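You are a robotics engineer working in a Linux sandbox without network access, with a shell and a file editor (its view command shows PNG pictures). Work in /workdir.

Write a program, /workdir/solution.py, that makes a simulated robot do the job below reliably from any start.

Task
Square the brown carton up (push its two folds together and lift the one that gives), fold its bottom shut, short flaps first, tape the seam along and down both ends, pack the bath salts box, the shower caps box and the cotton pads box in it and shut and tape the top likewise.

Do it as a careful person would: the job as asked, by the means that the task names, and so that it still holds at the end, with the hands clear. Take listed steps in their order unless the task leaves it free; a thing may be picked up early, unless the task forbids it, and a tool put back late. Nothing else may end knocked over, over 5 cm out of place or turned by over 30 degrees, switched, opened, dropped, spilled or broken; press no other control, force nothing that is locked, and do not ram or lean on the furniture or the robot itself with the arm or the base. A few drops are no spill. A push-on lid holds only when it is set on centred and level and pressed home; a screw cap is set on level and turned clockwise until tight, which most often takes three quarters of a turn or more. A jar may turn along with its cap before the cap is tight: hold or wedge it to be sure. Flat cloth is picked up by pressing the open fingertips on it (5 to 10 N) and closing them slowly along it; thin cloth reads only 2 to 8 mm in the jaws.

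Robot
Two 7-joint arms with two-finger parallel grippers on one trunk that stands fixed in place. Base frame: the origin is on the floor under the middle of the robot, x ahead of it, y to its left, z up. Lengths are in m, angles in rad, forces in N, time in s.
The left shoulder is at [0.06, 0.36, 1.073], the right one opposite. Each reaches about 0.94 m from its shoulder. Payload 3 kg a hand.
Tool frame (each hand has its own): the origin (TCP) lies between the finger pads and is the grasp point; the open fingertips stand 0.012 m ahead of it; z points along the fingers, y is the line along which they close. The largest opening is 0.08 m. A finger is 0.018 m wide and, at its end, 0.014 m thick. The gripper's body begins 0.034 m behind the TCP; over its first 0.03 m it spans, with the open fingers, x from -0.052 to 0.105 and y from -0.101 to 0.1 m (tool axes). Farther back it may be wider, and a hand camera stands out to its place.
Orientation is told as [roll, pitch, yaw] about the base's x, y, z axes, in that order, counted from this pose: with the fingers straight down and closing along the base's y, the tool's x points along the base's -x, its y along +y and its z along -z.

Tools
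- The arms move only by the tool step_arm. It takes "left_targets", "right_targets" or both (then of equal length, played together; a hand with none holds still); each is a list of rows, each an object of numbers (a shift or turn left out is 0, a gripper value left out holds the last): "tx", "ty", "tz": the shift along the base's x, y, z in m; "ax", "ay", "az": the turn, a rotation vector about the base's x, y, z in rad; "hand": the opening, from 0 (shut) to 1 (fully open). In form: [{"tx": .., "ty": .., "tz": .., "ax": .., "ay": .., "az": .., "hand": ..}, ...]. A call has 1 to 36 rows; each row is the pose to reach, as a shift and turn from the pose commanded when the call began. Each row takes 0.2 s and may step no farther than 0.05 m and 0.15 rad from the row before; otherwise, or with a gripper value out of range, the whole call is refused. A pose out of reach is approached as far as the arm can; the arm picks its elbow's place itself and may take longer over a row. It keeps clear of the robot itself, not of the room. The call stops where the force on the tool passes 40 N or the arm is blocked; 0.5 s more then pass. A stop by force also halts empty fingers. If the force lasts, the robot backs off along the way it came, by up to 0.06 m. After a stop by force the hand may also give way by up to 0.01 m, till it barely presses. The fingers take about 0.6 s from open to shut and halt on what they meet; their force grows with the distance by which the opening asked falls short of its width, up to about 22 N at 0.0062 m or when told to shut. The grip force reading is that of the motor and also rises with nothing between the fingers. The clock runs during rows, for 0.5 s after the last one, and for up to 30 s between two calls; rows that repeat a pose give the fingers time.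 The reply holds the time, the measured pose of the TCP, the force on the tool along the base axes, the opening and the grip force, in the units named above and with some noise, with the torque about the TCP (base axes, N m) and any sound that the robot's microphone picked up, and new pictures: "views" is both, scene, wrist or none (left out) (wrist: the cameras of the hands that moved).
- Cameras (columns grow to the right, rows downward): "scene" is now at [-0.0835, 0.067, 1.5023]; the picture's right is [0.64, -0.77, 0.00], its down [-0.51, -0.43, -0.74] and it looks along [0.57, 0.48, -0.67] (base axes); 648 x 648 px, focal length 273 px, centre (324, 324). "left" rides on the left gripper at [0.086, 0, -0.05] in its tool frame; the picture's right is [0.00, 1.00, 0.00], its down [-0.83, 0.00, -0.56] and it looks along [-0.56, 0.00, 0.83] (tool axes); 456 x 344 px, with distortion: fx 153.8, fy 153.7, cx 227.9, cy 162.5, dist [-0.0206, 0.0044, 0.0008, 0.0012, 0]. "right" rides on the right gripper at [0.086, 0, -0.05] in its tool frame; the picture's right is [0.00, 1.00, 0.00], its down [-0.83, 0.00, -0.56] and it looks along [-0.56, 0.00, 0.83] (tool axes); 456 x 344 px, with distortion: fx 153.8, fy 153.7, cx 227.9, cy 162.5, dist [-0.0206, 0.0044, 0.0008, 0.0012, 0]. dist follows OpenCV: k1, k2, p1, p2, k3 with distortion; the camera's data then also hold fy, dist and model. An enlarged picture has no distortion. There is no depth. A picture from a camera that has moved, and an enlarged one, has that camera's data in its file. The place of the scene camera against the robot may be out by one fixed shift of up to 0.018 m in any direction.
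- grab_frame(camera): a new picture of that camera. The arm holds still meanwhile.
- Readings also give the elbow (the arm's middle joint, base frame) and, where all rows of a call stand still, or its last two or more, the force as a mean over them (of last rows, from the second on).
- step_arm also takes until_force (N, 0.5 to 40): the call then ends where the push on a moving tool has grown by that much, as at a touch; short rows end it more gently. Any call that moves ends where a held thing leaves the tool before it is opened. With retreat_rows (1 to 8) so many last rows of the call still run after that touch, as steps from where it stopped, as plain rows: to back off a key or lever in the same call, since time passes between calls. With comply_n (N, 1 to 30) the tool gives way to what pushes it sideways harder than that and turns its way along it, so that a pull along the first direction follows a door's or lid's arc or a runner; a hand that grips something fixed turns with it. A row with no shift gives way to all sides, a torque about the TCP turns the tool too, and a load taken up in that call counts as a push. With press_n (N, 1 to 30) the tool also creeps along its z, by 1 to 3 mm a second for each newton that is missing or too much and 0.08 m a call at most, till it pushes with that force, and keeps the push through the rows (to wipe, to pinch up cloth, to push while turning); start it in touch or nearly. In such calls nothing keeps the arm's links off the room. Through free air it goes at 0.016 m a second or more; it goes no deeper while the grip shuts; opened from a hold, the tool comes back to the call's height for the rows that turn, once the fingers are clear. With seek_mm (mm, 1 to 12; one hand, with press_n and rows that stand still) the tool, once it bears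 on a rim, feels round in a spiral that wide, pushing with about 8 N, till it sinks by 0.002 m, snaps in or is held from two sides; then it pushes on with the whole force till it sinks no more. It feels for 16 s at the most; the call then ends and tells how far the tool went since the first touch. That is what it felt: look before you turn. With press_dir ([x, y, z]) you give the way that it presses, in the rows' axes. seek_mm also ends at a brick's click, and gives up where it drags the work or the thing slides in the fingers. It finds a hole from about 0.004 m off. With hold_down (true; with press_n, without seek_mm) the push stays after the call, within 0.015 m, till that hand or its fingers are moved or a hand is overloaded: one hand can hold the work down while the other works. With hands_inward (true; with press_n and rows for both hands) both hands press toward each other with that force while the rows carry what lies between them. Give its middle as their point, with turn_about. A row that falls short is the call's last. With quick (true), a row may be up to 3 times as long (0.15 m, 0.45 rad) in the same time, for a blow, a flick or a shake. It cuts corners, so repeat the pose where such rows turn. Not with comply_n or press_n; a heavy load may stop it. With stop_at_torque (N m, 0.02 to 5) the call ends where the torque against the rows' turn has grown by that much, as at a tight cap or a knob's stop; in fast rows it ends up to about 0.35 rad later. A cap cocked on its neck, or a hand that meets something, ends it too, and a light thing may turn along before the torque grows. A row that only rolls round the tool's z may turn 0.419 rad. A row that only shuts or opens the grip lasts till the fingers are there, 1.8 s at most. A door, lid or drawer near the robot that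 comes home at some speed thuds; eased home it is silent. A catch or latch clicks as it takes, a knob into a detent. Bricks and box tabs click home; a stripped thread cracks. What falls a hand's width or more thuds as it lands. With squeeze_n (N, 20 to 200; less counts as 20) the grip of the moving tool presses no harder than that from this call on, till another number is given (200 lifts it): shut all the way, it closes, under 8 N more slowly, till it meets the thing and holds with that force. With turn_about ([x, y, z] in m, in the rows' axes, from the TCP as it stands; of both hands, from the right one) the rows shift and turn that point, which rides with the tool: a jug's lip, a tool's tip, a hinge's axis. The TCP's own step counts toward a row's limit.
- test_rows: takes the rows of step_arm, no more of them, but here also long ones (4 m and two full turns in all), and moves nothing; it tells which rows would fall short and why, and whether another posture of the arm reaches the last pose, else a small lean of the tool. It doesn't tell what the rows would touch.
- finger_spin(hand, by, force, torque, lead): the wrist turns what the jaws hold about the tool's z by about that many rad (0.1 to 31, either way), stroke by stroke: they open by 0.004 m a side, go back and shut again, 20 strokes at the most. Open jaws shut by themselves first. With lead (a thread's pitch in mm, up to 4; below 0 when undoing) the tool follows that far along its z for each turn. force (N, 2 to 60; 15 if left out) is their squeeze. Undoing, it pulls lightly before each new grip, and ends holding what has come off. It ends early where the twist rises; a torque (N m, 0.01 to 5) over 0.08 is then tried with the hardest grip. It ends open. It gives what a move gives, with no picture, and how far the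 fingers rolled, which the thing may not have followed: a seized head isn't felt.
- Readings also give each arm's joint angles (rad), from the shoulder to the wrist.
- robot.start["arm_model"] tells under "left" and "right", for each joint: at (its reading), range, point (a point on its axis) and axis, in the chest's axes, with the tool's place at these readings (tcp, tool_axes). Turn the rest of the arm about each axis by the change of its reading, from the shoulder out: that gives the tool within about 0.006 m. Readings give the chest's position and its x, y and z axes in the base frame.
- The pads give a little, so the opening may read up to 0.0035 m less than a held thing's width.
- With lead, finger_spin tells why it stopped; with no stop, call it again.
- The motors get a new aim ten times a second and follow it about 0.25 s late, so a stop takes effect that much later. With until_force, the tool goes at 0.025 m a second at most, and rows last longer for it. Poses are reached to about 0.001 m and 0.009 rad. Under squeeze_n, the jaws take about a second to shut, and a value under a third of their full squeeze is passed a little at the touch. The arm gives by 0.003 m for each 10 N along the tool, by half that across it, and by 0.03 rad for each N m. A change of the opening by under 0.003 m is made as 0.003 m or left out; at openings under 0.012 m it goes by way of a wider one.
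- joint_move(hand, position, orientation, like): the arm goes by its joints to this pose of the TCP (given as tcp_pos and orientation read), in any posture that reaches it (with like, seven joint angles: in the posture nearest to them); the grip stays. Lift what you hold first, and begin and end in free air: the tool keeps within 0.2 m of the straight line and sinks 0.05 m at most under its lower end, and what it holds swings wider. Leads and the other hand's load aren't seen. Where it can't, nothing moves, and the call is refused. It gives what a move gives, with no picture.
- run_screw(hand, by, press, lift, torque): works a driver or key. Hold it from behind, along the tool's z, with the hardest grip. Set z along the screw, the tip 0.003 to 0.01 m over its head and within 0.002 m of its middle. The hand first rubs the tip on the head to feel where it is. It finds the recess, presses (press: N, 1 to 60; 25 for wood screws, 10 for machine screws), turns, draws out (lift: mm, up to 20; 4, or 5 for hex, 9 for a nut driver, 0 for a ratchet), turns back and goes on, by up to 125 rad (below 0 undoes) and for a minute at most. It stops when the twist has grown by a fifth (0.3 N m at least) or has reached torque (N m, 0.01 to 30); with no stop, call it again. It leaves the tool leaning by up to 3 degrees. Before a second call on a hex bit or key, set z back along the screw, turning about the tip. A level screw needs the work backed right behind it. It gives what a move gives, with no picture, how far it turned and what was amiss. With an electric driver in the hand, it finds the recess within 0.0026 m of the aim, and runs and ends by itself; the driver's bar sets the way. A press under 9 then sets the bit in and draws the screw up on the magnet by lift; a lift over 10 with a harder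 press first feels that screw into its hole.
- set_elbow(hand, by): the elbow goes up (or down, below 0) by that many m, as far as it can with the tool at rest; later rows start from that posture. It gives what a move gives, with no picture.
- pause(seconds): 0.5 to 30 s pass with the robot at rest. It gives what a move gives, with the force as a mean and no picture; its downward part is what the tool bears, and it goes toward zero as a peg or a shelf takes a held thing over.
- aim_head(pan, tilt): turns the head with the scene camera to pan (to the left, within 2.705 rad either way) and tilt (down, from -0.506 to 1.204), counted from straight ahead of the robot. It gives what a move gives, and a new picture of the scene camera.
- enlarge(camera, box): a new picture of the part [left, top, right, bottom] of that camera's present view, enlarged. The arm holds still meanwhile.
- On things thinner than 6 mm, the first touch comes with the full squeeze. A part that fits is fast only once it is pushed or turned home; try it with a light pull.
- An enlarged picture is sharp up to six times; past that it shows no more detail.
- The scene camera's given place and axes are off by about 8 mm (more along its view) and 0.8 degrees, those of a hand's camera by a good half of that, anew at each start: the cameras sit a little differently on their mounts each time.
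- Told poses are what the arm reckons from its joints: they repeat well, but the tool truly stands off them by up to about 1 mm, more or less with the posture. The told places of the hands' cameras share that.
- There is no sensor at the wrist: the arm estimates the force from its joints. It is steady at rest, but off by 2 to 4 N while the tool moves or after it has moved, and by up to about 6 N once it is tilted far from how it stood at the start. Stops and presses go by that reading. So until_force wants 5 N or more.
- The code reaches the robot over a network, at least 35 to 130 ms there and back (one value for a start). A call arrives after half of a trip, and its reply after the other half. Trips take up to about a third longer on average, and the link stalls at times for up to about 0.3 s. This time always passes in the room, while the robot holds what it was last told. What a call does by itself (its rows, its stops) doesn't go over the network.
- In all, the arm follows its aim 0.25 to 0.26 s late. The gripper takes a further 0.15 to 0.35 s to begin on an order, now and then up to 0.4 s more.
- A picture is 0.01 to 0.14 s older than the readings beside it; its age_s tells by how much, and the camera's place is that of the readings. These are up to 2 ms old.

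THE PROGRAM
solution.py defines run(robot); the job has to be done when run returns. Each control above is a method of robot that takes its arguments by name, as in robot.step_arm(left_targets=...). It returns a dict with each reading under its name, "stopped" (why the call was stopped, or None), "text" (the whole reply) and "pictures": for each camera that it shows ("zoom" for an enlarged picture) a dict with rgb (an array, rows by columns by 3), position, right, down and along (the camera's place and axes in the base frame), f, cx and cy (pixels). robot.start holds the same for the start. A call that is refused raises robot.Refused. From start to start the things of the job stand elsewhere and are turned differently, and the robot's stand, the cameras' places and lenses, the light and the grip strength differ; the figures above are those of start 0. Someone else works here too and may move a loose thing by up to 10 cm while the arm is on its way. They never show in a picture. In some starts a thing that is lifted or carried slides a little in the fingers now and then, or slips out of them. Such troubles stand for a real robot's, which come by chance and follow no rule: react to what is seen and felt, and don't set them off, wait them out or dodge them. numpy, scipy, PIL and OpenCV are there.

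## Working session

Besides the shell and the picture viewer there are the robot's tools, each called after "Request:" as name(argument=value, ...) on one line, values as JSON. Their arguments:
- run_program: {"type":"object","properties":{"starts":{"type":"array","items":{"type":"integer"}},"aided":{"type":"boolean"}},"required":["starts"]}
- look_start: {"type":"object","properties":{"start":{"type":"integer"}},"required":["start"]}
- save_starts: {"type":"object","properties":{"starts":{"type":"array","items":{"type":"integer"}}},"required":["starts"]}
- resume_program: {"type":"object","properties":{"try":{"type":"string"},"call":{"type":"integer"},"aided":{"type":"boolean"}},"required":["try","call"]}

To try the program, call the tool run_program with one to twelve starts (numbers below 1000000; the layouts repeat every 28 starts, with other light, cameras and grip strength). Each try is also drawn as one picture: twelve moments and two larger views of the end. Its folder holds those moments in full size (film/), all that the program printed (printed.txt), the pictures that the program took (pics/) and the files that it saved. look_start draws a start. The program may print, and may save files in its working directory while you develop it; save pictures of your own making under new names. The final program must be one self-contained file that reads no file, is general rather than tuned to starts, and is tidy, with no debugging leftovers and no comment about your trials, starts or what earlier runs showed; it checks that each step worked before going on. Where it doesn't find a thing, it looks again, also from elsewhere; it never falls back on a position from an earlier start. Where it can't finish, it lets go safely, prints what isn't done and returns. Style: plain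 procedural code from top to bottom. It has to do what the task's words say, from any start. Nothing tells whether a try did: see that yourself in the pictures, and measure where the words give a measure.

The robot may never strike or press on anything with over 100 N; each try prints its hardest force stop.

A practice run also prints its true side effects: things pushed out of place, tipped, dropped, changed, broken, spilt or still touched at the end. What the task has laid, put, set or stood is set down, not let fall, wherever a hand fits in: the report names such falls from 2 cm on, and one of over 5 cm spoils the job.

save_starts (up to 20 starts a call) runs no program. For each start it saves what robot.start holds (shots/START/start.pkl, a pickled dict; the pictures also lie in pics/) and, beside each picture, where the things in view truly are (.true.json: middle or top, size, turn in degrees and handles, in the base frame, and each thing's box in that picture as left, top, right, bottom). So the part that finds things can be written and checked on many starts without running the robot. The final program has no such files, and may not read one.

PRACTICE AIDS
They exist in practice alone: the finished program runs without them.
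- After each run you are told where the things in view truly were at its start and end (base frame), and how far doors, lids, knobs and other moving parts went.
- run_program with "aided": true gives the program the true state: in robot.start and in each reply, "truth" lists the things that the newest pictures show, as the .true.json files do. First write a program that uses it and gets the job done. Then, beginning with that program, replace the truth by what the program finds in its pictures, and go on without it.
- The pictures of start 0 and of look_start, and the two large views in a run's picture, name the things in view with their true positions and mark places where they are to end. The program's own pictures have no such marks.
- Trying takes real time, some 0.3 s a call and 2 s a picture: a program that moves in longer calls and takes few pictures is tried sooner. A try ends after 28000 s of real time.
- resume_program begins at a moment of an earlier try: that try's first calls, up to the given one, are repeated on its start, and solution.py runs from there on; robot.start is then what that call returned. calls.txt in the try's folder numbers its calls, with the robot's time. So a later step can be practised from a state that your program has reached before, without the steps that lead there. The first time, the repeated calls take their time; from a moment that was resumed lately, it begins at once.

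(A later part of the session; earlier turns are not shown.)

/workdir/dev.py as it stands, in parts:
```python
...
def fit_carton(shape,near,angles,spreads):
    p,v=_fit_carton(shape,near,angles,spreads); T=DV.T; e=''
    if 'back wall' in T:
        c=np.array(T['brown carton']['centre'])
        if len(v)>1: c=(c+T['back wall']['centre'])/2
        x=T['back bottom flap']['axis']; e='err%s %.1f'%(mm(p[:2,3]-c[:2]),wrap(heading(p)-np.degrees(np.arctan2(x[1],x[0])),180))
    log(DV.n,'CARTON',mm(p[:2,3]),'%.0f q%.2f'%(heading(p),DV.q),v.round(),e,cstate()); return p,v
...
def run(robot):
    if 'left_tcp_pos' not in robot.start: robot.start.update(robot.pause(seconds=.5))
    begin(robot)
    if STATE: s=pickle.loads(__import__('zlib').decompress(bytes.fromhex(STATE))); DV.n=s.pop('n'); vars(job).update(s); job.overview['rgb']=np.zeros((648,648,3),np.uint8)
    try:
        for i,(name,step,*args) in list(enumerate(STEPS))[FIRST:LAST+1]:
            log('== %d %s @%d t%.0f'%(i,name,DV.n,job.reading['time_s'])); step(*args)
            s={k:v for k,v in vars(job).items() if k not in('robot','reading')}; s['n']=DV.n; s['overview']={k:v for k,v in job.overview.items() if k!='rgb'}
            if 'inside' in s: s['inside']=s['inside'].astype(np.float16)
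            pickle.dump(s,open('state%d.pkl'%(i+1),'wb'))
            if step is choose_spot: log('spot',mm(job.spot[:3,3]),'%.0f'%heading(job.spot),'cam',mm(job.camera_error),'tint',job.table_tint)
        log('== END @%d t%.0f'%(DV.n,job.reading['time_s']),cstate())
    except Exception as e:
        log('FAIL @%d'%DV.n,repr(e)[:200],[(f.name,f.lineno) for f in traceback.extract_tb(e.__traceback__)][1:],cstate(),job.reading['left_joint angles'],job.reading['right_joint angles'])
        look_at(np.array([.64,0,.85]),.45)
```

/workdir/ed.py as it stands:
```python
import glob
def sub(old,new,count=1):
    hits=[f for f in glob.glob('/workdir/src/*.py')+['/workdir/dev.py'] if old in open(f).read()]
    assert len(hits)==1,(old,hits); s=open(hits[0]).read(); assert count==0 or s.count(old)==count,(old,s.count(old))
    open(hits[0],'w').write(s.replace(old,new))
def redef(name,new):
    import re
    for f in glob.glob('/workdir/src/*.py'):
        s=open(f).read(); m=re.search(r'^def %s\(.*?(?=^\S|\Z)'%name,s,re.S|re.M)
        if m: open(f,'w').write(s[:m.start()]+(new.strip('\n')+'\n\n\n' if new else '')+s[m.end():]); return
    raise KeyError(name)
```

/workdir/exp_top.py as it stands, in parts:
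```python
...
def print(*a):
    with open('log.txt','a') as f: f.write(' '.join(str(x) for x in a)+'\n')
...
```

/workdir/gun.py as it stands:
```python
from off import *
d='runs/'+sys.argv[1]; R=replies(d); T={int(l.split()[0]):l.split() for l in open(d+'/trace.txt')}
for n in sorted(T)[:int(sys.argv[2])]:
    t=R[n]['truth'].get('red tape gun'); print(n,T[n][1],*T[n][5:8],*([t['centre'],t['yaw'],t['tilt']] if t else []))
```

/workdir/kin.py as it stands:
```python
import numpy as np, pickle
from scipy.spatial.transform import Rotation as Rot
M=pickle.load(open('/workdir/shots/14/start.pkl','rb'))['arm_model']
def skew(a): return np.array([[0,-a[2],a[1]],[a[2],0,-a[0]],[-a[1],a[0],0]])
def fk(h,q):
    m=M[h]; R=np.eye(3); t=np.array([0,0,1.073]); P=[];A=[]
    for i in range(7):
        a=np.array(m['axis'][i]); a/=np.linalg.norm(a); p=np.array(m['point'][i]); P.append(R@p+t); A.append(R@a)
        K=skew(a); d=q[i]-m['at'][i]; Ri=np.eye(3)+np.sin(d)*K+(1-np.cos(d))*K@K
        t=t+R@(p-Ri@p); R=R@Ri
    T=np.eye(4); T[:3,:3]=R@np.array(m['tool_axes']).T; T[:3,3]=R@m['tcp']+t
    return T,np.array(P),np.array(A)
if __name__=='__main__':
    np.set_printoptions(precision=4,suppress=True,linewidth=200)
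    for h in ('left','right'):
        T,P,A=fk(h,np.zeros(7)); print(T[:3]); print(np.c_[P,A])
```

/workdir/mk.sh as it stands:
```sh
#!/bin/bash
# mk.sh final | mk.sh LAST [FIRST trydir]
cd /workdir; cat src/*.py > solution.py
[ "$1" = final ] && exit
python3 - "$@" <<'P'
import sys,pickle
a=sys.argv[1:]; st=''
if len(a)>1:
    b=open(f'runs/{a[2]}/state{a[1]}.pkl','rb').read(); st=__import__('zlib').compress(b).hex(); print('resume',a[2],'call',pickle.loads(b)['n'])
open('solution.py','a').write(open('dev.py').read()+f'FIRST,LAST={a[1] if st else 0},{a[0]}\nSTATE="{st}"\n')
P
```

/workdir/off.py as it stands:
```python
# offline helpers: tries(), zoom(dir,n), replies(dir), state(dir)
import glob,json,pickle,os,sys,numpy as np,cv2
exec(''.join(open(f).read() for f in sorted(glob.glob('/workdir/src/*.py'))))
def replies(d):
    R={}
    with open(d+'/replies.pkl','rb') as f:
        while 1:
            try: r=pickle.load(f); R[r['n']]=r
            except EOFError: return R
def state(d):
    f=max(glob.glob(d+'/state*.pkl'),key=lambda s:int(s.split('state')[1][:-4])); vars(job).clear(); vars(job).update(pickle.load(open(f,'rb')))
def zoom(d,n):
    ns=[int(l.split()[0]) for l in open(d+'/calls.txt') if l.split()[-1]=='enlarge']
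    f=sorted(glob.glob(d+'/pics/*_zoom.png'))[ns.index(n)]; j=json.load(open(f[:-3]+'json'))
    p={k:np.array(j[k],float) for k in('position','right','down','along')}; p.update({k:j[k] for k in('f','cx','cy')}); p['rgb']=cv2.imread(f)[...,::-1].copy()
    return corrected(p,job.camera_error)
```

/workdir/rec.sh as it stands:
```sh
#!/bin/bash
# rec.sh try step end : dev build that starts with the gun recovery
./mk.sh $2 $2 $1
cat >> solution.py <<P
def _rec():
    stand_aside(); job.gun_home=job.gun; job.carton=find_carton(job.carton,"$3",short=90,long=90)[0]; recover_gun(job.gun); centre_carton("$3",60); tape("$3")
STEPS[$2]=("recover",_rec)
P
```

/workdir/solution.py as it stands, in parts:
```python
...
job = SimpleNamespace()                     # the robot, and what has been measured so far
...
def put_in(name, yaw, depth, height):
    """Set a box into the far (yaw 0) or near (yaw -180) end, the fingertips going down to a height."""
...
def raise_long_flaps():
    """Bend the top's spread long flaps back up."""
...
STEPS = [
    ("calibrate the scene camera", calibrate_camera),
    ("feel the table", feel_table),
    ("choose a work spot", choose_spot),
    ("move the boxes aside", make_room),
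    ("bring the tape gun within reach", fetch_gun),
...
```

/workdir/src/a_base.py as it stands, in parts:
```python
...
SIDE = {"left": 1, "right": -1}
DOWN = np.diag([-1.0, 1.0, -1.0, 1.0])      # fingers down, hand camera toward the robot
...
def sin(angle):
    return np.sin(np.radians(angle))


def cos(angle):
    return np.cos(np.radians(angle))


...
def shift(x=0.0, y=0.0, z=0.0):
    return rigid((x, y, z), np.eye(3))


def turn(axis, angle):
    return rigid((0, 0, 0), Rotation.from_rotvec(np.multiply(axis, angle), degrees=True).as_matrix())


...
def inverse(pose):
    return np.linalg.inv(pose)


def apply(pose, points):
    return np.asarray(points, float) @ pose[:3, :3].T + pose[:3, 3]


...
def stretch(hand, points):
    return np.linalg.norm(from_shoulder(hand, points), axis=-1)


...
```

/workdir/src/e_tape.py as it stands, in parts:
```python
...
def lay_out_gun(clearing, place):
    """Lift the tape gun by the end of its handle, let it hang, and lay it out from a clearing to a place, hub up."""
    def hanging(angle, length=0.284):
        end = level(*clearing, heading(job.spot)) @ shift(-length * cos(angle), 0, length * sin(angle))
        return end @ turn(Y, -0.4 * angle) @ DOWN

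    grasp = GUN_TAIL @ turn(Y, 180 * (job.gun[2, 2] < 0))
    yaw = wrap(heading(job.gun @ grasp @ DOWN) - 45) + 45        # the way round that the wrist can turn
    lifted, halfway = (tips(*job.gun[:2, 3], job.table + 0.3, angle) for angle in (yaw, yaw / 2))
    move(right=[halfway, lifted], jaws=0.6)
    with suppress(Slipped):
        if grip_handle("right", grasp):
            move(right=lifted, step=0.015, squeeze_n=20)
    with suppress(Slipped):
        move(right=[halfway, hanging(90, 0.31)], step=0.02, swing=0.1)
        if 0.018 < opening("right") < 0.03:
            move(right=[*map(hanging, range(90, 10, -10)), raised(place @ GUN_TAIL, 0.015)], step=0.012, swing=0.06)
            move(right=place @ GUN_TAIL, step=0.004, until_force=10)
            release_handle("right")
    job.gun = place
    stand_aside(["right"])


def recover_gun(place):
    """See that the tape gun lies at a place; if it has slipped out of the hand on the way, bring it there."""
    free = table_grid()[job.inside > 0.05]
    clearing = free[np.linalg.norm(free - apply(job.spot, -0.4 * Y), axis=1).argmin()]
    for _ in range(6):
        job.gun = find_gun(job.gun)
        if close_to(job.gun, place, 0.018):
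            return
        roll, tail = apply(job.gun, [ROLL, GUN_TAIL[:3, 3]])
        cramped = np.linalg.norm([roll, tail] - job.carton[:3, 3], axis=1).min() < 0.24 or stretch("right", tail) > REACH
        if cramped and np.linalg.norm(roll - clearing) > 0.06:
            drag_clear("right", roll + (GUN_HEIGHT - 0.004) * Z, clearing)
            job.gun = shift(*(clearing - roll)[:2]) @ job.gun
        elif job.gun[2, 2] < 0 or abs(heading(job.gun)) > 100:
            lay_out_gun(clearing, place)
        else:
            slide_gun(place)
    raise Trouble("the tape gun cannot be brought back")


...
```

```bash
cd /workdir && grep open_blank runs/059_start39/trace.txt | cut -c1-125; ./rec.sh 059_start37 9 bottom
```

```text
119 open_blank:782 L(642,21,821) f(0,0,0) o79.6/0 R(590,-320,834) f(0,0,3) o80.0/0 w178 b:0,0,0,0 t:0,0,0,0
120 open_blank:783 L(642,22,821) f(0,-1,-1) o31.6/0 R(590,-320,834) f(0,-1,2) o80.0/0 w178 b:0,0,0,0 t:0,0,0,0
121 open_blank:784 L(642,22,762) f(1,1,1) o31.6/0 R(590,-320,774) f(1,0,3) o80.0/0 w178 b:0,0,0,0 t:0,0,0,0
122 open_blank:787 L(642,10,760) f(2,27,6) o31.6/1 R(594,-307,774) f(-4,-28,2) o80.1/0 w178 b:0,0,0,0 t:0,0,0,0
123 open_blank:791 L(640,13,760) f(2,3,-1) o31.6/0 R(597,-273,857) f(-1,-5,4) o80.0/0 w139 b:0,0,0,0 t:0,0,0,0
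124 open_blank:795 L(640,18,761) f(5,2,-7) o31.6/0 R(613,-179,905) f(-5,-4,28) o80.0/0 w93 b:0,0,0,0 t:0,0,0,0
125 open_blank:798 L(642,32,762) f(2,-1,0) o31.6/0 R(617,-151,903) f(0,1,22) o80.0/0 w84 b:0,0,0,0 t:0,0,0,0
126 open_blank:799 L(669,215,962) f(2,-1,1) o31.6/0 R(617,-151,903) f(0,2,23) o80.0/0 w84 b:0,0,0,0 t:0,0,0,0
127 open_blank:800 L(669,215,962) f(2,0,1) o31.6/0 R(627,-76,869) f(3,0,5) o80.0/0 w47 b:0,0,0,0 t:0,0,0,0
128 open_blank:801 L(669,215,962) f(2,0,0) o31.6/0 R(627,-76,869) f(2,1,6) o79.9/0 w47 b:0,0,0,0 t:0,0,0,0
129 open_blank:802 L(669,215,962) f(2,0,1) o31.6/0 R(610,-191,932) f(-1,0,3) o80.0/0 w91 b:0,0,0,0 t:0,0,0,0
resume 059_start37 call 135
```

Request:
resume_program(try="059_start37", call=148, aided=true)

```text
start 37: the program ran to its end; ended at 478 s after 87 calls; force stops 0; side effects: none; picture: runs/061_start37/film.png
truly, at the start (base frame, m): bath salts box middle [0.504, 0.248, 0.763], turned -14.0 degrees; brown carton inside top [0.679, 0.119, 0.812], turned -85.0 degrees; shower caps box middle [0.565, 0.379, 0.754], turned 73.0 degrees; cotton pads box middle [0.725, 0.338, 0.765], turned -99.0 degrees; brown carton back bottom flap middle [0.649, -0.024, 0.749], turned to 0.0 degrees (shut 90.0, open 0.0); brown carton left bottom flap middle [0.638, 0.151, 0.746], turned to 0.0 degrees (shut 90.0, open 0.0); brown carton front bottom flap middle [0.637, 0.115, 0.74], turned to 0.0 degrees (shut 90.0, open 0.0)
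truly, at the end (base frame, m): brown carton middle [0.639, 0.042, 0.857], turned 3.0 degrees; bath salts box middle [0.449, 0.495, 0.763], turned 11.0 degrees; brown carton inside top [0.636, 0.114, 0.899], turned 3.0 degrees; shower caps box middle [0.449, 0.61, 0.754], turned -169.0 degrees; cotton pads box middle [0.521, 0.411, 0.765], turned 11.0 degrees; red tape gun middle [0.737, -0.295, 0.767], turned 34.0 degrees; brown carton front bottom flap middle [0.638, 0.078, 0.905], turned to 90.5 degrees (shut 90.0, open 0.0); brown carton back wall middle [0.64, 0.186, 0.857], turned to 92.8 degrees (shut 90.0, open 0.0); brown carton back bottom flap middle [0.641, 0.15, 0.905], turned to 90.4 degrees (shut 90.0, open 0.0); brown carton left bottom flap middle [0.568, 0.109, 0.898], turned to 95.7 degrees (shut 90.0, open 0.0); brown carton left wall middle [0.533, 0.11, 0.857], turned to 87.2 degrees (shut 90.0, open 0.0)
truly, parts that move: brown carton back bottom flap turns from 90 (shut) to 0 (open) degrees: 0 at the start, 0 to 90.4 on the way, 90.4 at the end; brown carton left bottom flap turns from 90 (shut) to 0 (open) degrees: 0 at the start, 0 to 158.8 on the way, 95.7 at the end; brown carton front bottom flap turns from 90 (shut) to 0 (open) degrees: 0 at the start, -0.4 to 90.5 on the way, 90.5 at the end; brown carton left wall turns from 90 (shut) to 0 (open) degrees: 2 at the start, 2 to 133.1 on the way, 87.2 at the end; brown carton left top flap turns from 90 (shut) to 0 (open) degrees: 0 at the start, 0 to 0 on the way, 0 at the end; brown carton back wall turns from 90 (shut) to 0 (open) degrees: 178 at the start, 46.9 to 178 on the way, 92.8 at the end; brown carton back top flap turns from 90 (shut) to 0 (open) degrees: 0 at the start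, 0 to 1 on the way, 1 at the end; brown carton right bottom flap turns from 90 (shut) to 0 (open) degrees: 91.7 at the start, 91.7 to 91.7 on the way, 91.7 at the end
```

```bash
cd /workdir && cut -c1-140 runs/061_start37/log.txt | grep -v "heard: rip"; python3 gun.py 061_start37 24; ls runs/060_start39; cat runs/060_start39/log.txt | cut -c1-200 | head
```

```text
== 9 recover @135 t273
137 CARTON (612,216) 14 q0.91 [ 3. 48. 76. 88. 49.] err(1,-2) -0.3 w93 b:95,91,46,51 t:0,-,-,0
146 tape g (602,99) 6 q0.96 
154 tape g (667,-215) -19 q0.96 err(1,3) -0.1 z12.8 tilt176
170 tape g (737,-297) 34 q0.98 err(-1,0) 0.3 z0.8
171 CARTON (613,216) 13 q0.92 [ 3. 89. 90. 51. 49.] err(2,-1) -0.4 w93 b:95,91,46,51 t:0,0,0,0
176 CARTON (636,120) -0 q0.91 [ 3. 85. 90. 53. 48.] err(2,-1) 0.9 w93 b:95,91,46,51 t:0,0,0,0
177 tape g (737,-297) 34 q0.98 err(-1,0) 0.3 z0.8
179 tape g (737,-297) 34 q0.98 err(-1,0) 0.3 z0.8
   [209] heard: snap
219 CARTON (641,114) 3 q0.94 [ 4. 86. 86. 89. 96.] err(1,0) 0.8 w93 b:95,91,90,90 t:0,0,0,1
220 tape g (736,-294) 34 q0.98 err(-1,1) 0.3 z0.8
221 CARTON (640,114) 3 q0.94 [ 3. 90. 90. 89. 91.] err(1,0) 0.8 w93 b:95,91,90,90 t:0,0,0,1
tape True held (-1,0,2,0,-1,0)
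== END @222 t477 w93 b:95,91,90,90 t:0,0,0,1
136 withdraw:247 R(563,-277,1091) f(0,1,0) o0.0/33
141 withdraw:247 R(431,-500,1162) f(1,1,-1) o0.0/33
147 drag_clear:663 R(640,90,1008) f(-1,-2,0) o0.0/34 [0.602, 0.097, 0.766] 6.0 176
148 drag:649 R(641,89,848) f(-1,-1,0) o16.1/0 [0.602, 0.097, 0.766] 6.0 176
149 drag:650 R(641,89,816) f(-1,-1,0) o16.1/0 [0.602, 0.097, 0.766] 6.0 176
150 drag:651 R(642,88,812) f(2,-3,7) o16.1/0 [0.602, 0.097, 0.767] 6.0 179
151 drag:652 R(696,-274,810) f(-1,4,8) o16.1/0 [0.669, -0.23, 0.771] -19.0 174
152 drag:653 R(696,-275,847) f(0,-2,-1) o16.1/0 [0.666, -0.22, 0.766] -19.0 175
153 withdraw:247 R(563,-278,1090) f(1,-1,0) o16.1/0 [0.667, -0.217, 0.766] -19.0 175
155 lay_out_gun:1078 R(668,-215,1051) f(-1,0,0) o48.0/0 [0.666, -0.217, 0.766] -20.0 176
156 grip_handle:1011 R(543,-154,808) f(0,0,1) o48.0/0 [0.666, -0.216, 0.766] -20.0 176
157 grip_handle:1012 R(543,-155,757) f(-1,0,0) o48.0/0 [0.666, -0.214, 0.766] -20.0 176
158 grip_handle:1013 R(543,-154,757) f(-1,0,0) o31.9/0 [0.666, -0.213, 0.766] -20.0 175
159 grip_handle:1014 R(552,-158,758) f(-2,0,-1) o31.9/0 [0.666, -0.214, 0.766] -20.0 176
160 grip_handle:1015 R(552,-158,758) f(-2,1,-1) o22.0/9 [0.665, -0.216, 0.766] -19.0 176
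161 grip_handle:1016 R(552,-158,758) f(-2,0,-1) o22.0/43 [0.665, -0.216, 0.766] -19.0 176
162 lay_out_gun:1081 R(667,-215,1050) f(-1,0,-6) o22.0/21 [0.697, -0.244, 0.922] -20.0 108
163 lay_out_gun:1083 R(696,-270,1050) f(-2,-1,-4) o22.0/22 [0.734, -0.245, 0.922] 11.0 72
164 lay_out_gun:1085 R(441,-320,855) f(1,0,-3) o22.0/22 [0.563, -0.279, 0.81] 11.0 18
165 lay_out_gun:1085 R(639,-385,786) f(-1,-1,-2) o22.0/22 [0.739, -0.298, 0.77] 33.0 1
166 lay_out_gun:1086 R(640,-384,774) f(-2,-2,5) o22.0/22 [0.74, -0.297, 0.77] 34.0 4
167 release_handle:1026 R(640,-384,774) f(0,-1,-1) o48.0/0 [0.738, -0.297, 0.767] 34.0 0
168 release_handle:1027 R(633,-388,871) f(0,-1,-1) o48.0/0 [0.738, -0.297, 0.767] 34.0 0
169 withdraw:247 R(563,-278,1091) f(1,-1,1) o48.0/0 [0.738, -0.297, 0.767] 34.0 0
calls.txt
film
film.png
fit_169.jpg
fit_170.jpg
fit_172.jpg
log.txt
pics
printed.txt
replies.pkl
solution.py
trace.txt
== 9 recover @166 t342
169 CARTON (514,-172) 60 q0.63 [ 77.  90. 150. 128. 121.]  
172 tape g (980,-766) 35 q0.70 err(501,-373) 55.8 z-314.8 tilt21
   [173] right hand out of reach, approached as far as the arm can: row 11 (row 11: the arm is stretched; short by 0.008 m and 0.035 rad)
FAIL @173 Trouble('a pose is out of reach') [('_rec', 1460), ('recover_gun', 1103), ('drag_clear', 663), ('move_one', 226), ('move', 211)]  [-0.653, -0.255, 0.712, 2.199, 0.173, 1.14, -0.169] [-0.325,
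```

View /workdir/runs/061_start37/film.png

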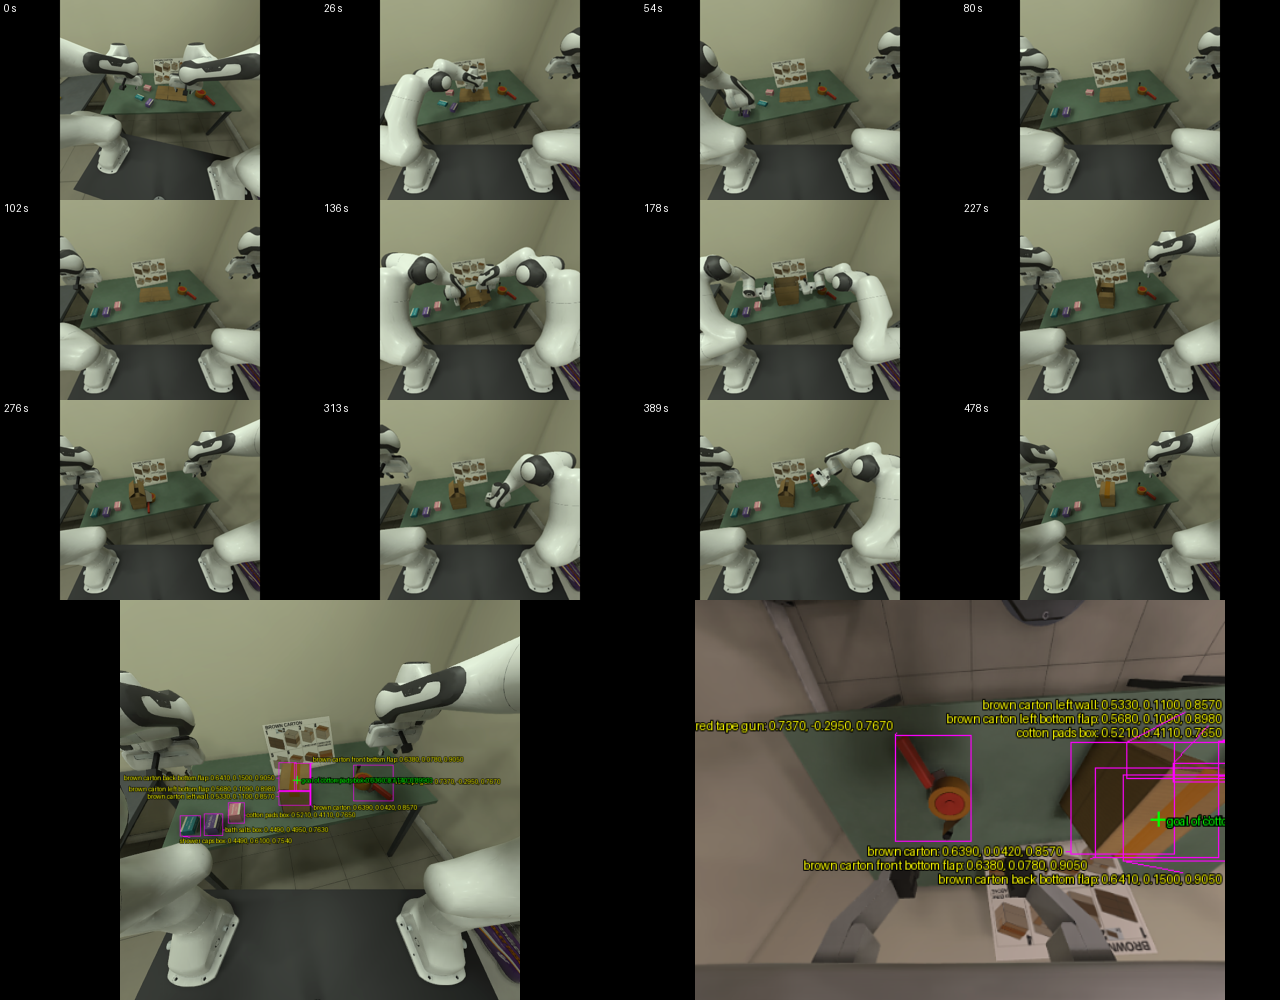

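```bash
cd /workdir && ./rec.sh 058_start11 13 top
```

```text
resume 058_start11 call 313
```

Request:
resume_program(try="058_start11", call=326, aided=true)

```text
start 11: the program ran to its end; ended at 737 s after 31 calls; force stops 0; side effects: tape gun is still touched; picture: runs/062_start11/film.png
truly, at the start (base frame, m): brown carton middle [0.686, -0.339, 0.746], turned -135.0 degrees; bath salts box middle [0.608, -0.138, 0.769], turned 16.0 degrees; brown carton inside top [0.656, -0.31, 0.818], turned -135.0 degrees; shower caps box middle [0.623, -0.012, 0.76], turned 57.0 degrees; cotton pads box middle [0.763, -0.087, 0.771], turned -67.0 degrees; brown carton right bottom flap middle [0.506, -0.407, 0.748], turned to -0.0 degrees (shut 90.0, open 0.0); brown carton back bottom flap middle [0.528, -0.38, 0.755], turned to 0.0 degrees (shut 90.0, open 0.0); brown carton back wall middle [0.587, -0.439, 0.755], turned to 178.0 degrees (shut 90.0, open 0.0); brown carton front bottom flap middle [0.626, -0.28, 0.746], turned to 0.0 degrees (shut 90.0, open 0.0); brown carton back top flap middle [0.647, -0.498, 0.755], turned to 0.0 degrees (shut 90.0, open 0.0); brown carton left bottom flap middle [0.654, -0.258, 0.752], turned to 0.0 degrees (shut 90.0, open 0.0); brown carton left wall middle [0.71, -0.315, 0.752], turned to 2.0 degrees (shut 90.0, open 0.0); brown carton front top flap middle [0.745, -0.398, 0.746], turned to 0.0 degrees (shut 90.0, open 0.0); brown carton left top flap middle [0.767, -0.371, 0.752], turned to 0.0 degrees (shut 90.0, open 0.0)
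truly, at the end (base frame, m): brown carton middle [0.618, -0.017, 0.794], turned 4.0 degrees; bath salts box middle [0.676, -0.085, 0.776], turned 4.0 degrees; brown carton inside top [0.623, -0.088, 0.752], turned 4.0 degrees; shower caps box middle [0.676, -0.085, 0.817], turned 4.0 degrees; cotton pads box middle [0.581, -0.095, 0.778], turned -176.0 degrees; red tape gun middle [0.468, -0.454, 0.848], turned -8.0 degrees; brown carton left wall middle [0.518, -0.096, 0.794], turned to 89.1 degrees (shut 90.0, open 0.0); brown carton left top flap middle [0.553, -0.093, 0.84], turned to 87.3 degrees (shut 90.0, open 0.0); brown carton back wall middle [0.63, -0.16, 0.794], turned to 90.9 degrees (shut 90.0, open 0.0); brown carton back top flap middle [0.628, -0.132, 0.865], turned to 51.1 degrees (shut 90.0, open 0.0); brown carton left bottom flap middle [0.553, -0.093, 0.75], turned to 89.9 degrees (shut 90.0, open 0.0)
truly, parts that move: brown carton right bottom flap turns from 90 (shut) to 0 (open) degrees: -0 at the start, -0 to 155.6 on the way, 89.9 at the end; brown carton back bottom flap turns from 90 (shut) to 0 (open) degrees: 0 at the start, 0 to 90.6 on the way, 90.2 at the end; brown carton back wall turns from 90 (shut) to 0 (open) degrees: 178 at the start, 46.7 to 178 on the way, 90.9 at the end; brown carton front bottom flap turns from 90 (shut) to 0 (open) degrees: 0 at the start, 0 to 90.6 on the way, 90.2 at the end; brown carton back top flap turns from 90 (shut) to 0 (open) degrees: 0 at the start, -89.3 to 89.9 on the way, 51.1 at the end; brown carton left bottom flap turns from 90 (shut) to 0 (open) degrees: 0 at the start, 0 to 157.4 on the way, 89.9 at the end; brown carton left wall turns from 90 (shut) to 0 (open) degrees: 2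 at the start, 2 to 133.3 on the way, 89.1 at the end; brown carton front top flap turns from 90 (shut) to 0 (open) degrees: 0 at the start, -88.1 to 87 on the way, 48.7 at the end
```

```bash
cd /workdir && cut -c1-200 runs/062_start11/log.txt | grep -v "heard: rip"; python3 gun.py 062_start11 24; ./mk.sh 12 11 059_start35; cat >> solution.py <<'P'
def _rec():
    del job.boxes["bath salts box"]
    put_in("shower caps box", 0, 0.016, 0.076); put_in("cotton pads box", -180, 0.014, 0.056); raise_long_flaps()
STEPS[11]=("recover",_rec)
P
```

```text
== 13 recover @313 t682
315 CARTON (626,-89) 3 q0.90 [ -3. 116. 116.  49.  91.]  
325 tape g (760,-312) -102 q0.78 
333 tape g (613,-451) -125 q0.86 err(1,-2) 0.0 z12.9 tilt176
   [343] right hand out of reach, approached as far as the arm can: row 29 (row 29: joint 4 at its end (1 is at the shoulder); short by 0.007 m and 0.0 rad)
FAIL @343 Trouble('a pose is out of reach') [('_rec', 1460), ('recover_gun', 1106), ('lay_out_gun', 1085), ('move', 211)] w91 b:89,89,90,90 t:87,87,48,51 [-2.779, 0.641, 2.564, 2.335, -0.335, 1.375, -
314 withdraw:247 R(442,-446,1096) f(0,-1,-2) o0.0/31
319 withdraw:247 R(430,-500,1162) f(-1,0,-2) o0.0/30
326 drag_clear:663 R(744,-351,1013) f(1,0,-1) o0.0/30 [0.758, -0.31, 0.772] -102.0 176
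327 drag:649 R(744,-351,853) f(2,0,0) o15.9/0 [0.758, -0.31, 0.772] -102.0 176
328 drag:650 R(744,-351,822) f(2,-1,-1) o15.9/0 [0.758, -0.31, 0.772] -102.0 176
329 drag:651 R(744,-352,817) f(-2,-3,6) o16.3/2 [0.759, -0.309, 0.773] -102.0 180
330 drag:652 R(572,-490,817) f(4,1,8) o16.3/1 [0.61, -0.45, 0.774] -125.0 179
331 drag:653 R(570,-490,853) f(1,0,-1) o15.9/0 [0.612, -0.449, 0.772] -125.0 176
332 withdraw:247 R(442,-446,1096) f(1,0,-1) o15.9/0 [0.612, -0.449, 0.772] -125.0 176
334 lay_out_gun:1078 R(613,-451,1056) f(-1,-1,-1) o48.1/0 [0.612, -0.449, 0.772] -125.0 176
335 grip_handle:1011 R(706,-347,812) f(0,1,-1) o48.1/0 [0.612, -0.449, 0.772] -125.0 176
336 grip_handle:1012 R(705,-348,762) f(0,0,-1) o48.1/0 [0.612, -0.449, 0.772] -125.0 176
337 grip_handle:1013 R(705,-348,762) f(0,-1,-1) o31.8/0 [0.612, -0.449, 0.772] -125.0 176
338 grip_handle:1014 R(700,-355,762) f(0,-1,-2) o31.8/0 [0.612, -0.449, 0.772] -125.0 176
339 grip_handle:1015 R(700,-356,762) f(0,0,-2) o22.2/12 [0.612, -0.45, 0.772] -125.0 176
340 grip_handle:1016 R(700,-356,762) f(0,-1,-2) o21.8/42 [0.612, -0.45, 0.772] -125.0 176
341 lay_out_gun:1081 R(613,-451,1056) f(0,-2,-5) o21.8/21 [0.576, -0.474, 0.927] -125.0 107
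342 lay_out_gun:1083 R(570,-486,1054) f(-1,0,-6) o21.8/21 [0.614, -0.474, 0.925] -7.0 72
343 lay_out_gun:1085 R(354,-456,924) f(-1,-1,-1) o21.8/20 [0.468, -0.454, 0.848] -8.0 33
resume 059_start35 call 193
```

Request:
resume_program(try="059_start35", call=224, aided=true)

```text
start 35: the program ran to its end; ended at 662 s after 88 calls; force stops 0; side effects: none; picture: runs/063_start35/film.png
truly, at the start (base frame, m): brown carton middle [0.651, -0.204, 0.737], turned -128.0 degrees; bath salts box middle [0.763, 0.105, 0.761], turned -169.0 degrees; brown carton inside top [0.618, -0.178, 0.809], turned -128.0 degrees; shower caps box middle [0.54, 0.036, 0.752], turned -78.0 degrees; cotton pads box middle [0.686, -0.025, 0.763], turned -30.0 degrees; brown carton back bottom flap middle [0.499, -0.262, 0.746], turned to 0.0 degrees (shut 90.0, open 0.0); brown carton back wall middle [0.564, -0.314, 0.746], turned to 178.0 degrees (shut 90.0, open 0.0); brown carton back top flap middle [0.63, -0.366, 0.746], turned to 0.0 degrees (shut 90.0, open 0.0); brown carton front bottom flap middle [0.586, -0.152, 0.737], turned to 0.0 degrees (shut 90.0, open 0.0); brown carton left bottom flap middle [0.611, -0.127, 0.744], turned to 0.0 degrees (shut 90.0, open 0.0); brown carton left wall middle [0.673, -0.177, 0.744], turned to 2.0 degrees (shut 90.0, open 0.0); brown carton front top flap middle [0.717, -0.257, 0.737], turned to 0.0 degrees (shut 90.0, open 0.0); brown carton left top flap middle [0.736, -0.227, 0.744], turned to 0.0 degrees (shut 90.0, open 0.0); red tape gun middle [0.727, -0.582, 0.765], turned 7.0 degrees
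truly, at the end (base frame, m): brown carton middle [0.634, -0.073, 0.785], turned -180.0 degrees; bath salts box middle [0.681, -0.005, 0.768], turned 179.0 degrees; brown carton inside top [0.634, -0.001, 0.743], turned -180.0 degrees; shower caps box middle [0.682, -0.001, 0.809], turned 0.0 degrees; cotton pads box middle [0.588, -0.006, 0.77], turned -176.0 degrees; brown carton back top flap middle [0.627, 0.043, 0.856], turned to 50.9 degrees (shut 90.0, open 0.0); brown carton front top flap middle [0.634, -0.045, 0.856], turned to 52.0 degrees (shut 90.0, open 0.0)
truly, parts that move: brown carton back bottom flap turns from 90 (shut) to 0 (open) degrees: 0 at the start, 0 to 90.4 on the way, 90.2 at the end; brown carton back wall turns from 90 (shut) to 0 (open) degrees: 178 at the start, 46 to 178 on the way, 92.7 at the end; brown carton back top flap turns from 90 (shut) to 0 (open) degrees: 0 at the start, -89 to 89.1 on the way, 50.9 at the end; brown carton front bottom flap turns from 90 (shut) to 0 (open) degrees: 0 at the start, 0 to 90.4 on the way, 90.2 at the end; brown carton left bottom flap turns from 90 (shut) to 0 (open) degrees: 0 at the start, 0 to 155.1 on the way, 89.8 at the end; brown carton left wall turns from 90 (shut) to 0 (open) degrees: 2 at the start, 2 to 134 on the way, 87.3 at the end; brown carton front top flap turns from 90 (shut) to 0 (open) degrees: 0 at the start, -88.4 to 89.6 on the way, 52 at the end; brown carton left top flap turns from 90 (shut) to 0 (open) degrees: 0 at the start, 0 to 93.2 on the way, 88.6 at the end
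```

```bash
cd /workdir && cut -c1-200 runs/063_start35/log.txt; for d in runs/05[5-9]_*; do grep open_blank $d/trace.txt | sed -n '4p;5p' | awk -v d=${d#runs/} 'NR==1{printf "%s %s %s |",d,$4,$9} NR==2{printf " %s;  ",$9}'; done
```

```text
== 11 recover @193 t466
194 CARTON (634,-1) 0 q0.89 [ -2.   1.  -0. -46. -45.]  
197 shower (653,161) 5 q0.66 err(2,0) -0.4 z-1.0
205 CARTON (635,-1) 0 q0.89 [ -2.   1.   0. -46. -45.] err(2,-1) 0.0 w93 b:90,-,90,90 t:0,0,-46,-47
207 shower (670,302) 5 q0.56 err(2,2) -0.5 z-1.0
209 shower (670,302) 4 q0.55 err(2,2) -0.7 z-1.0
221 CARTON (634,-1) -0 q0.85 [ -2.   1.  -1. -46. -45.] err(1,-1) -0.1 w93 b:90,-,90,90 t:0,0,-46,-47
222 cotton (574,321) 22 q0.80 err(1,1) 0.3 z-1.0
224 cotton (574,321) 22 q0.81 err(1,1) 0.4 z-1.0
236 CARTON (634,-1) -0 q0.85 [ -2.   1.   1. -46. -45.] err(1,-1) -0.1 w93 b:90,-,90,90 t:0,0,-46,-47
241 CARTON (635,-1) -0 q0.81 [ -3.   2. -10.  -3.  -3.] err(2,-1) -0.4 w93 b:90,-,90,90 t:0,0,-5,-3
== 12 fold the top shut @241 t560
250 CARTON (634,3) -90 q0.93 [-3.  1.  1.  0.  0.] err(4,0) -0.3 w93 b:90,-,90,90 t:0,0,-5,-3
258 CARTON (634,5) -89 q0.96 [-2. 70. 70. -0. -7.] err(3,0) 0.2 w93 b:89,-,90,90 t:54,69,-5,-3
267 CARTON (632,0) -0 q0.81 [-2. 76. 71. -2. -5.] err(1,0) -0.1 w93 b:89,-,90,90 t:54,69,-5,-3
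281 CARTON (631,-1) 0 q0.88 [-3. 80. 80. 53. 50.] err(1,0) 0.3 w93 b:89,-,90,90 t:88,88,52,50
== END @281 t662 w93 b:89,-,90,90 t:88,88,52,50
055_start1 f(-3,25,5) w178 | w140;  055_start15 f(0,23,3) w178 | w140;  055_start19 f(1,25,3) w178 | w139;  055_start2 f(0,28,7) w178 | w140;  055_start26 f(-3,23,4) w178 | w140;  055_start27 f(-10,25,5) w178 | w140;  055_start5 f(5,28,4) w178 | w140;  056_start0 f(-9,26,6) w178 | w139;  056_start10 f(0,25,3) w178 | w140;  056_start12 f(-2,28,3) w178 | w140;  056_start13 f(-2,24,3) w178 | w140;  056_start16 f(0,26,0) w178 | w139;  056_start17 f(0,30,5) w178 | w140;  056_start20 f(-3,26,5) w178 | w140;  058_start1 f(-2,28,6) w178 | w139;  058_start11 f(1,27,5) w178 | w140;  058_start21 f(-3,26,5) w178 | w140;  058_start22 f(2,26,3) w178 | w139;  058_start24 f(-1,26,3) w178 | w140;  058_start25 f(-3,26,2) w178 | w139;  058_start42 f(-4,28,7) w178 | w140;  058_start5 f(5,25,3) w178 | w140;  059_start28 f(-3,28,5) w178 | w141;  059_start31 f(-2,26,4) w178 | w139;  059_start32 f(5,27,2) w178 | w140;  059_start34 f(-2,26,5) w178 | w140;  059_start35 f(0,26,5) w178 | w140;  059_start36 f(-2,26,4) w178 | w139;  059_start37 f(-6,26,4) w178 | w140;  059_start39 f(2,27,6) w178 | w139;  059_start46 f(-2,24,4) w178 | w140;  059_start51 f(-4,27,6) w178 | w139;  059_start53 f(-3,29,6) w178 | w140;  059_start55 f(-9,25,6) w178 | w140;  
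```

```bash
cd /workdir
python3 - <<'E'
from ed import *
sub('''@ shift(-length * cos(angle), 0, length * sin(angle))''','''@ shift(0.07 - length * cos(angle), 0, length * sin(angle))''')
sub('''end @ turn(Y, -0.4 * angle) @ DOWN''','''end @ turn(Y, -angle / 2) @ DOWN''')
sub('''hanging(90, 0.31)''','''hanging(75, 0.32)''')
sub('''range(90, 10, -10)''','''range(75, 15, -9)''')
sub('''    clearing = free[np.linalg.norm(free - apply(job.spot, -0.4 * Y), axis=1).argmin()]
''','''    clearing = free[np.hypot(stretch("right", free) - 0.59, apply(inverse(job.spot), free)[:, 1] + 0.4).argmin()]
''')
E
./rec.sh 058_start11 13 top
```

```text
resume 058_start11 call 313
```

Request:
resume_program(try="058_start11", call=326, aided=true)

```text
start 11: the program ran to its end; ended at 751 s after 38 calls; force stops 0; side effects: none; picture: runs/064_start11/film.png
truly, at the start (base frame, m): brown carton middle [0.686, -0.339, 0.746], turned -135.0 degrees; bath salts box middle [0.608, -0.138, 0.769], turned 16.0 degrees; brown carton inside top [0.656, -0.31, 0.818], turned -135.0 degrees; shower caps box middle [0.623, -0.012, 0.76], turned 57.0 degrees; cotton pads box middle [0.763, -0.087, 0.771], turned -67.0 degrees; brown carton right bottom flap middle [0.506, -0.407, 0.748], turned to -0.0 degrees (shut 90.0, open 0.0); brown carton back bottom flap middle [0.528, -0.38, 0.755], turned to 0.0 degrees (shut 90.0, open 0.0); brown carton back wall middle [0.587, -0.439, 0.755], turned to 178.0 degrees (shut 90.0, open 0.0); brown carton front bottom flap middle [0.626, -0.28, 0.746], turned to 0.0 degrees (shut 90.0, open 0.0); brown carton back top flap middle [0.647, -0.498, 0.755], turned to 0.0 degrees (shut 90.0, open 0.0); brown carton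 left bottom flap middle [0.654, -0.258, 0.752], turned to 0.0 degrees (shut 90.0, open 0.0); brown carton left wall middle [0.71, -0.315, 0.752], turned to 2.0 degrees (shut 90.0, open 0.0); brown carton front top flap middle [0.745, -0.398, 0.746], turned to 0.0 degrees (shut 90.0, open 0.0); brown carton left top flap middle [0.767, -0.371, 0.752], turned to 0.0 degrees (shut 90.0, open 0.0)
truly, at the end (base frame, m): brown carton middle [0.618, -0.017, 0.794], turned 4.0 degrees; shower caps box middle [0.676, -0.085, 0.817], turned 4.0 degrees; brown carton back top flap middle [0.628, -0.132, 0.865], turned to 51.1 degrees (shut 90.0, open 0.0); red tape gun middle [0.594, -0.713, 0.773], turned 13.0 degrees
truly, parts that move: brown carton right bottom flap turns from 90 (shut) to 0 (open) degrees: -0 at the start, -0 to 89.9 on the way, 89.9 at the end; brown carton back bottom flap turns from 90 (shut) to 0 (open) degrees: 0 at the start, 0 to 0 on the way, 0 at the end; brown carton back wall turns from 90 (shut) to 0 (open) degrees: 178 at the start, 90.9 to 178 on the way, 90.9 at the end; brown carton front bottom flap turns from 90 (shut) to 0 (open) degrees: 0 at the start, 0 to 90.2 on the way, 90.2 at the end; brown carton back top flap turns from 90 (shut) to 0 (open) degrees: 0 at the start, 0 to 51.1 on the way, 51.1 at the end; brown carton left bottom flap turns from 90 (shut) to 0 (open) degrees: 0 at the start, 0 to 0 on the way, 0 at the end; brown carton left wall turns from 90 (shut) to 0 (open) degrees: 2 at the start, 2 to 89.1 on the way, 89.1 at the end; brown carton front top flap turns from 90 (shut) to 0 (open) degrees: 0 at the start, 0 to 48.7 on the way, 48.7 at the end
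```

```bash
cd /workdir && cut -c1-330 runs/064_start11/log.txt | grep -v "heard: rip"; python3 gun.py 064_start11 40 | tail -10; python3 - <<'E'
from off import *
R=replies('runs/058_start11'); T={int(l.split()[0]):l.split() for l in open('runs/058_start11/trace.txt')}
for n in sorted(T):
    if T[n][1].startswith('withdraw'): print(n,T[n][2],R[n]['left_joint angles'][:3],R[n]['right_joint angles'][:3])
E
```

```text
== 13 recover @313 t682
315 CARTON (626,-89) 3 q0.91 [ -2. 104. 107.  49. 101.]  
325 tape g (760,-311) -102 q0.78 
333 tape g (678,-464) -131 q0.85 err(1,-2) -0.9 z12.9 tilt176
349 tape g (593,-712) 13 q0.97 err(-1,1) -0.2 z-0.1
FAIL @350 KeyError('back bottom flap') [('_rec', 1460), ('centre_carton', 1221), ('find_carton', 495), ('fit_carton', 1437)] w91 b:-,89,90,- t:87,87,48,51 [-2.768, 0.642, 2.559, 2.335, -0.344, 1.377, -0.045] [-0.316, -0.503, 0.086, 2.506, 0.049, 1.141, -0.124]
339 grip_handle:1015 R(773,-377,763) f(0,-2,0) o21.8/9 [0.676, -0.462, 0.772] -131.0 176
340 grip_handle:1016 R(773,-377,763) f(0,-2,0) o21.8/42 [0.676, -0.462, 0.772] -131.0 176
341 lay_out_gun:1081 R(677,-464,1056) f(0,-1,-5) o21.8/21 [0.638, -0.482, 0.928] -131.0 108
342 lay_out_gun:1083 R(622,-494,1053) f(-2,0,-6) o21.8/21 [0.668, -0.483, 0.926] -9.0 72
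343 lay_out_gun:1085 R(450,-573,828) f(0,1,-2) o21.8/21 [0.583, -0.556, 0.798] 0.0 10
344 lay_out_gun:1085 R(464,-760,791) f(2,0,-2) o21.8/21 [0.593, -0.713, 0.78] 13.0 3
345 lay_out_gun:1086 R(465,-760,778) f(0,-1,4) o21.8/21 [0.593, -0.713, 0.773] 13.0 0
346 release_handle:1026 R(465,-760,779) f(2,0,0) o48.1/0 [0.594, -0.713, 0.773] 13.0 0
347 release_handle:1027 R(458,-760,875) f(0,-1,-2) o48.1/0 [0.594, -0.713, 0.773] 13.0 0
348 withdraw:247 R(442,-445,1096) f(0,0,-1) o48.1/0 [0.594, -0.713, 0.773] 13.0 0
20 L(430,500,1162) [0.513, -0.703, -0.681] [0.007, -0.546, -0.302]
27 L(430,500,1162) [0.099, -0.564, -0.374] [-0.017, -0.543, -0.283]
48 L(548,308,1096) [-0.379, -0.211, 0.459] [-0.017, -0.541, -0.283]
62 L(548,306,1096) [-0.651, -0.25, 0.714] [-0.017, -0.541, -0.281]
73 L(548,306,1096) [-0.648, -0.25, 0.712] [0.047, -0.515, -0.243]
74 L(548,307,1096) [-0.648, -0.248, 0.71] [0.049, -0.513, -0.243]
88 L(547,306,1096) [-0.539, -0.236, 0.609] [0.073, -0.517, -0.265]
100 L(548,307,1096) [-0.538, -0.232, 0.607] [0.267, -0.557, -0.435]
107 L(548,307,1096) [-0.52, -0.229, 0.593] [-0.086, -0.501, -0.119]
120 L(548,307,1097) [-1.99, 0.351, 2.182] [0.103, -0.524, -0.29]
129 L(548,307,1096) [-1.546, -1.129, 1.192] [0.325, -0.571, -0.48]
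137 L(548,307,1096) [-0.805, -0.293, 0.848] [0.173, -0.539, -0.354]
145 L(548,306,1096) [-0.803, -0.293, 0.848] [0.452, -0.609, -0.595]
153 L(548,306,1096) [-1.119, -0.463, 1.101] [-0.003, -0.511, -0.194]
191 L(548,306,1096) [-1.141, -0.478, 1.115] [0.227, -0.372, -0.007]
198 L(548,307,1096) [-0.651, -0.253, 0.71] [0.033, -0.517, -0.229]
208 L(548,306,1096) [-0.393, -0.211, 0.475] [0.555, -0.653, -0.674]
216 L(548,306,1097) [-0.524, -0.229, 0.597] [0.049, -0.518, -0.244]
231 L(547,308,1096) [-0.469, -0.222, 0.545] [0.049, -0.518, -0.244]
246 L(548,306,1095) [-0.443, -0.216, 0.522] [0.049, -0.518, -0.244]
255 L(548,307,1096) [-0.457, -0.22, 0.534] [0.049, -0.518, -0.244]
270 L(548,307,1096) [-0.679, -0.26, 0.737] [0.047, -0.518, -0.243]
275 L(548,307,1095) [-0.225, -0.194, 0.318] [0.257, -0.548, -0.426]
284 L(548,307,1095) [-0.223, -0.194, 0.316] [-0.264, -0.501, 0.037]
290 L(548,306,1096) [-0.133, -0.194, 0.23] [-0.223, -0.499, 0.002]
298 L(548,307,1096) [-0.133, -0.194, 0.23] [0.126, -0.529, -0.309]
311 L(548,307,1096) [-2.075, 0.305, 2.251] [-0.124, -0.501, -0.087]
325 L(549,307,1096) [-2.323, 0.241, 2.471] [-0.176, 0.553, -0.152]
326 L(548,307,1096) [-2.255, 0.255, 2.416] [-0.075, -0.504, -0.131]
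331 L(429,500,1162) [-2.447, 0.819, 2.356] [-0.093, -0.532, -0.222]
```

```bash
cd /workdir && python3 - <<'E'
from ed import *
sub("    if 'back wall' in T:\n        c=np.array","    if 'back wall' in T and 'back bottom flap' in T and 'brown carton' in T:\n        c=np.array")
E
python3 - <<'E'
from off import *
from kin import M
import collections
lim={h:np.array(M[h]['range']) for h in SIDE}; print(lim['left'].T)
flip=collections.Counter(); worst=collections.defaultdict(list)
for d in sorted(glob.glob('runs/05[5-9]_*')):
    R=replies(d); T={int(l.split()[0]):l.split()[1].split(':')[0] for l in open(d+'/trace.txt')}
    prev=''; was={h:False for h in SIDE}
    for n in sorted(T):
        for h in SIDE:
            q=np.array(R[n][h+'_joint angles']); m=np.minimum(q-lim[h][:,0],lim[h][:,1]-q)
            if T[n]=='withdraw' and abs(q[0])>1.5 and not was[h]: flip[h,prev]+=1
            if T[n]=='withdraw': was[h]=abs(q[0])>1.5
            if m.min()<.15: worst[h,T[n],int(m.argmin())+1].append(round(float(m.min()),2))
        if T[n]!='withdraw': prev=T[n]
print(flip)
for k,v in worst.items(): print(k,len(v),min(v))
E
```

```text
[[-2.86234 -1.72788 -2.86234  0.10472 -2.86234 -0.57596 -3.64774]
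 [ 2.86234  1.72788  2.86234  3.03687  2.86234  3.12414  2.07694]]
Counter({('left', 'put_gun_down'): 20, ('left', 'fold_long_flaps'): 13, ('left', 'open_blank'): 13, ('left', 'swivel'): 7, ('right', 'pack'): 3, ('right', 'turn_over'): 2, ('left', 'spread_long_flaps'): 1, ('left', 'release_handle'): 1})
('left', 'withdraw', 1) 3 0.03
('left', 'put_gun_down', 1) 33 0.01
('left', 'release_handle', 1) 24 0.01
('right', 'turn_over', 2) 2 0.05
('right', 'roll_to', 2) 9 -0.01
('right', 'put_gun_down', 2) 3 -0.0
('right', 'withdraw', 2) 3 -0.0
('left', 'take_handle', 1) 41 0.01
('left', 'lay_strip', 1) 20 0.01
('right', 'lay_strip', 2) 6 0.07
('left', 'slide_gun', 1) 1 0.03
('right', 'roll_to', 4) 2 0.14
('right', 'roll_to', 5) 5 0.08
('right', 'put_gun_down', 5) 1 0.1
('right', 'withdraw', 5) 1 0.1
('right', 'pack', 1) 2 0.01
('right', 'pick_box', 3) 30 0.1
('right', 'put_in', 3) 36 0.1
('right', 'withdraw', 3) 7 0.1
('left', 'turn_over', 2) 2 0.06
('right', 'swivel', 3) 6 0.1
```

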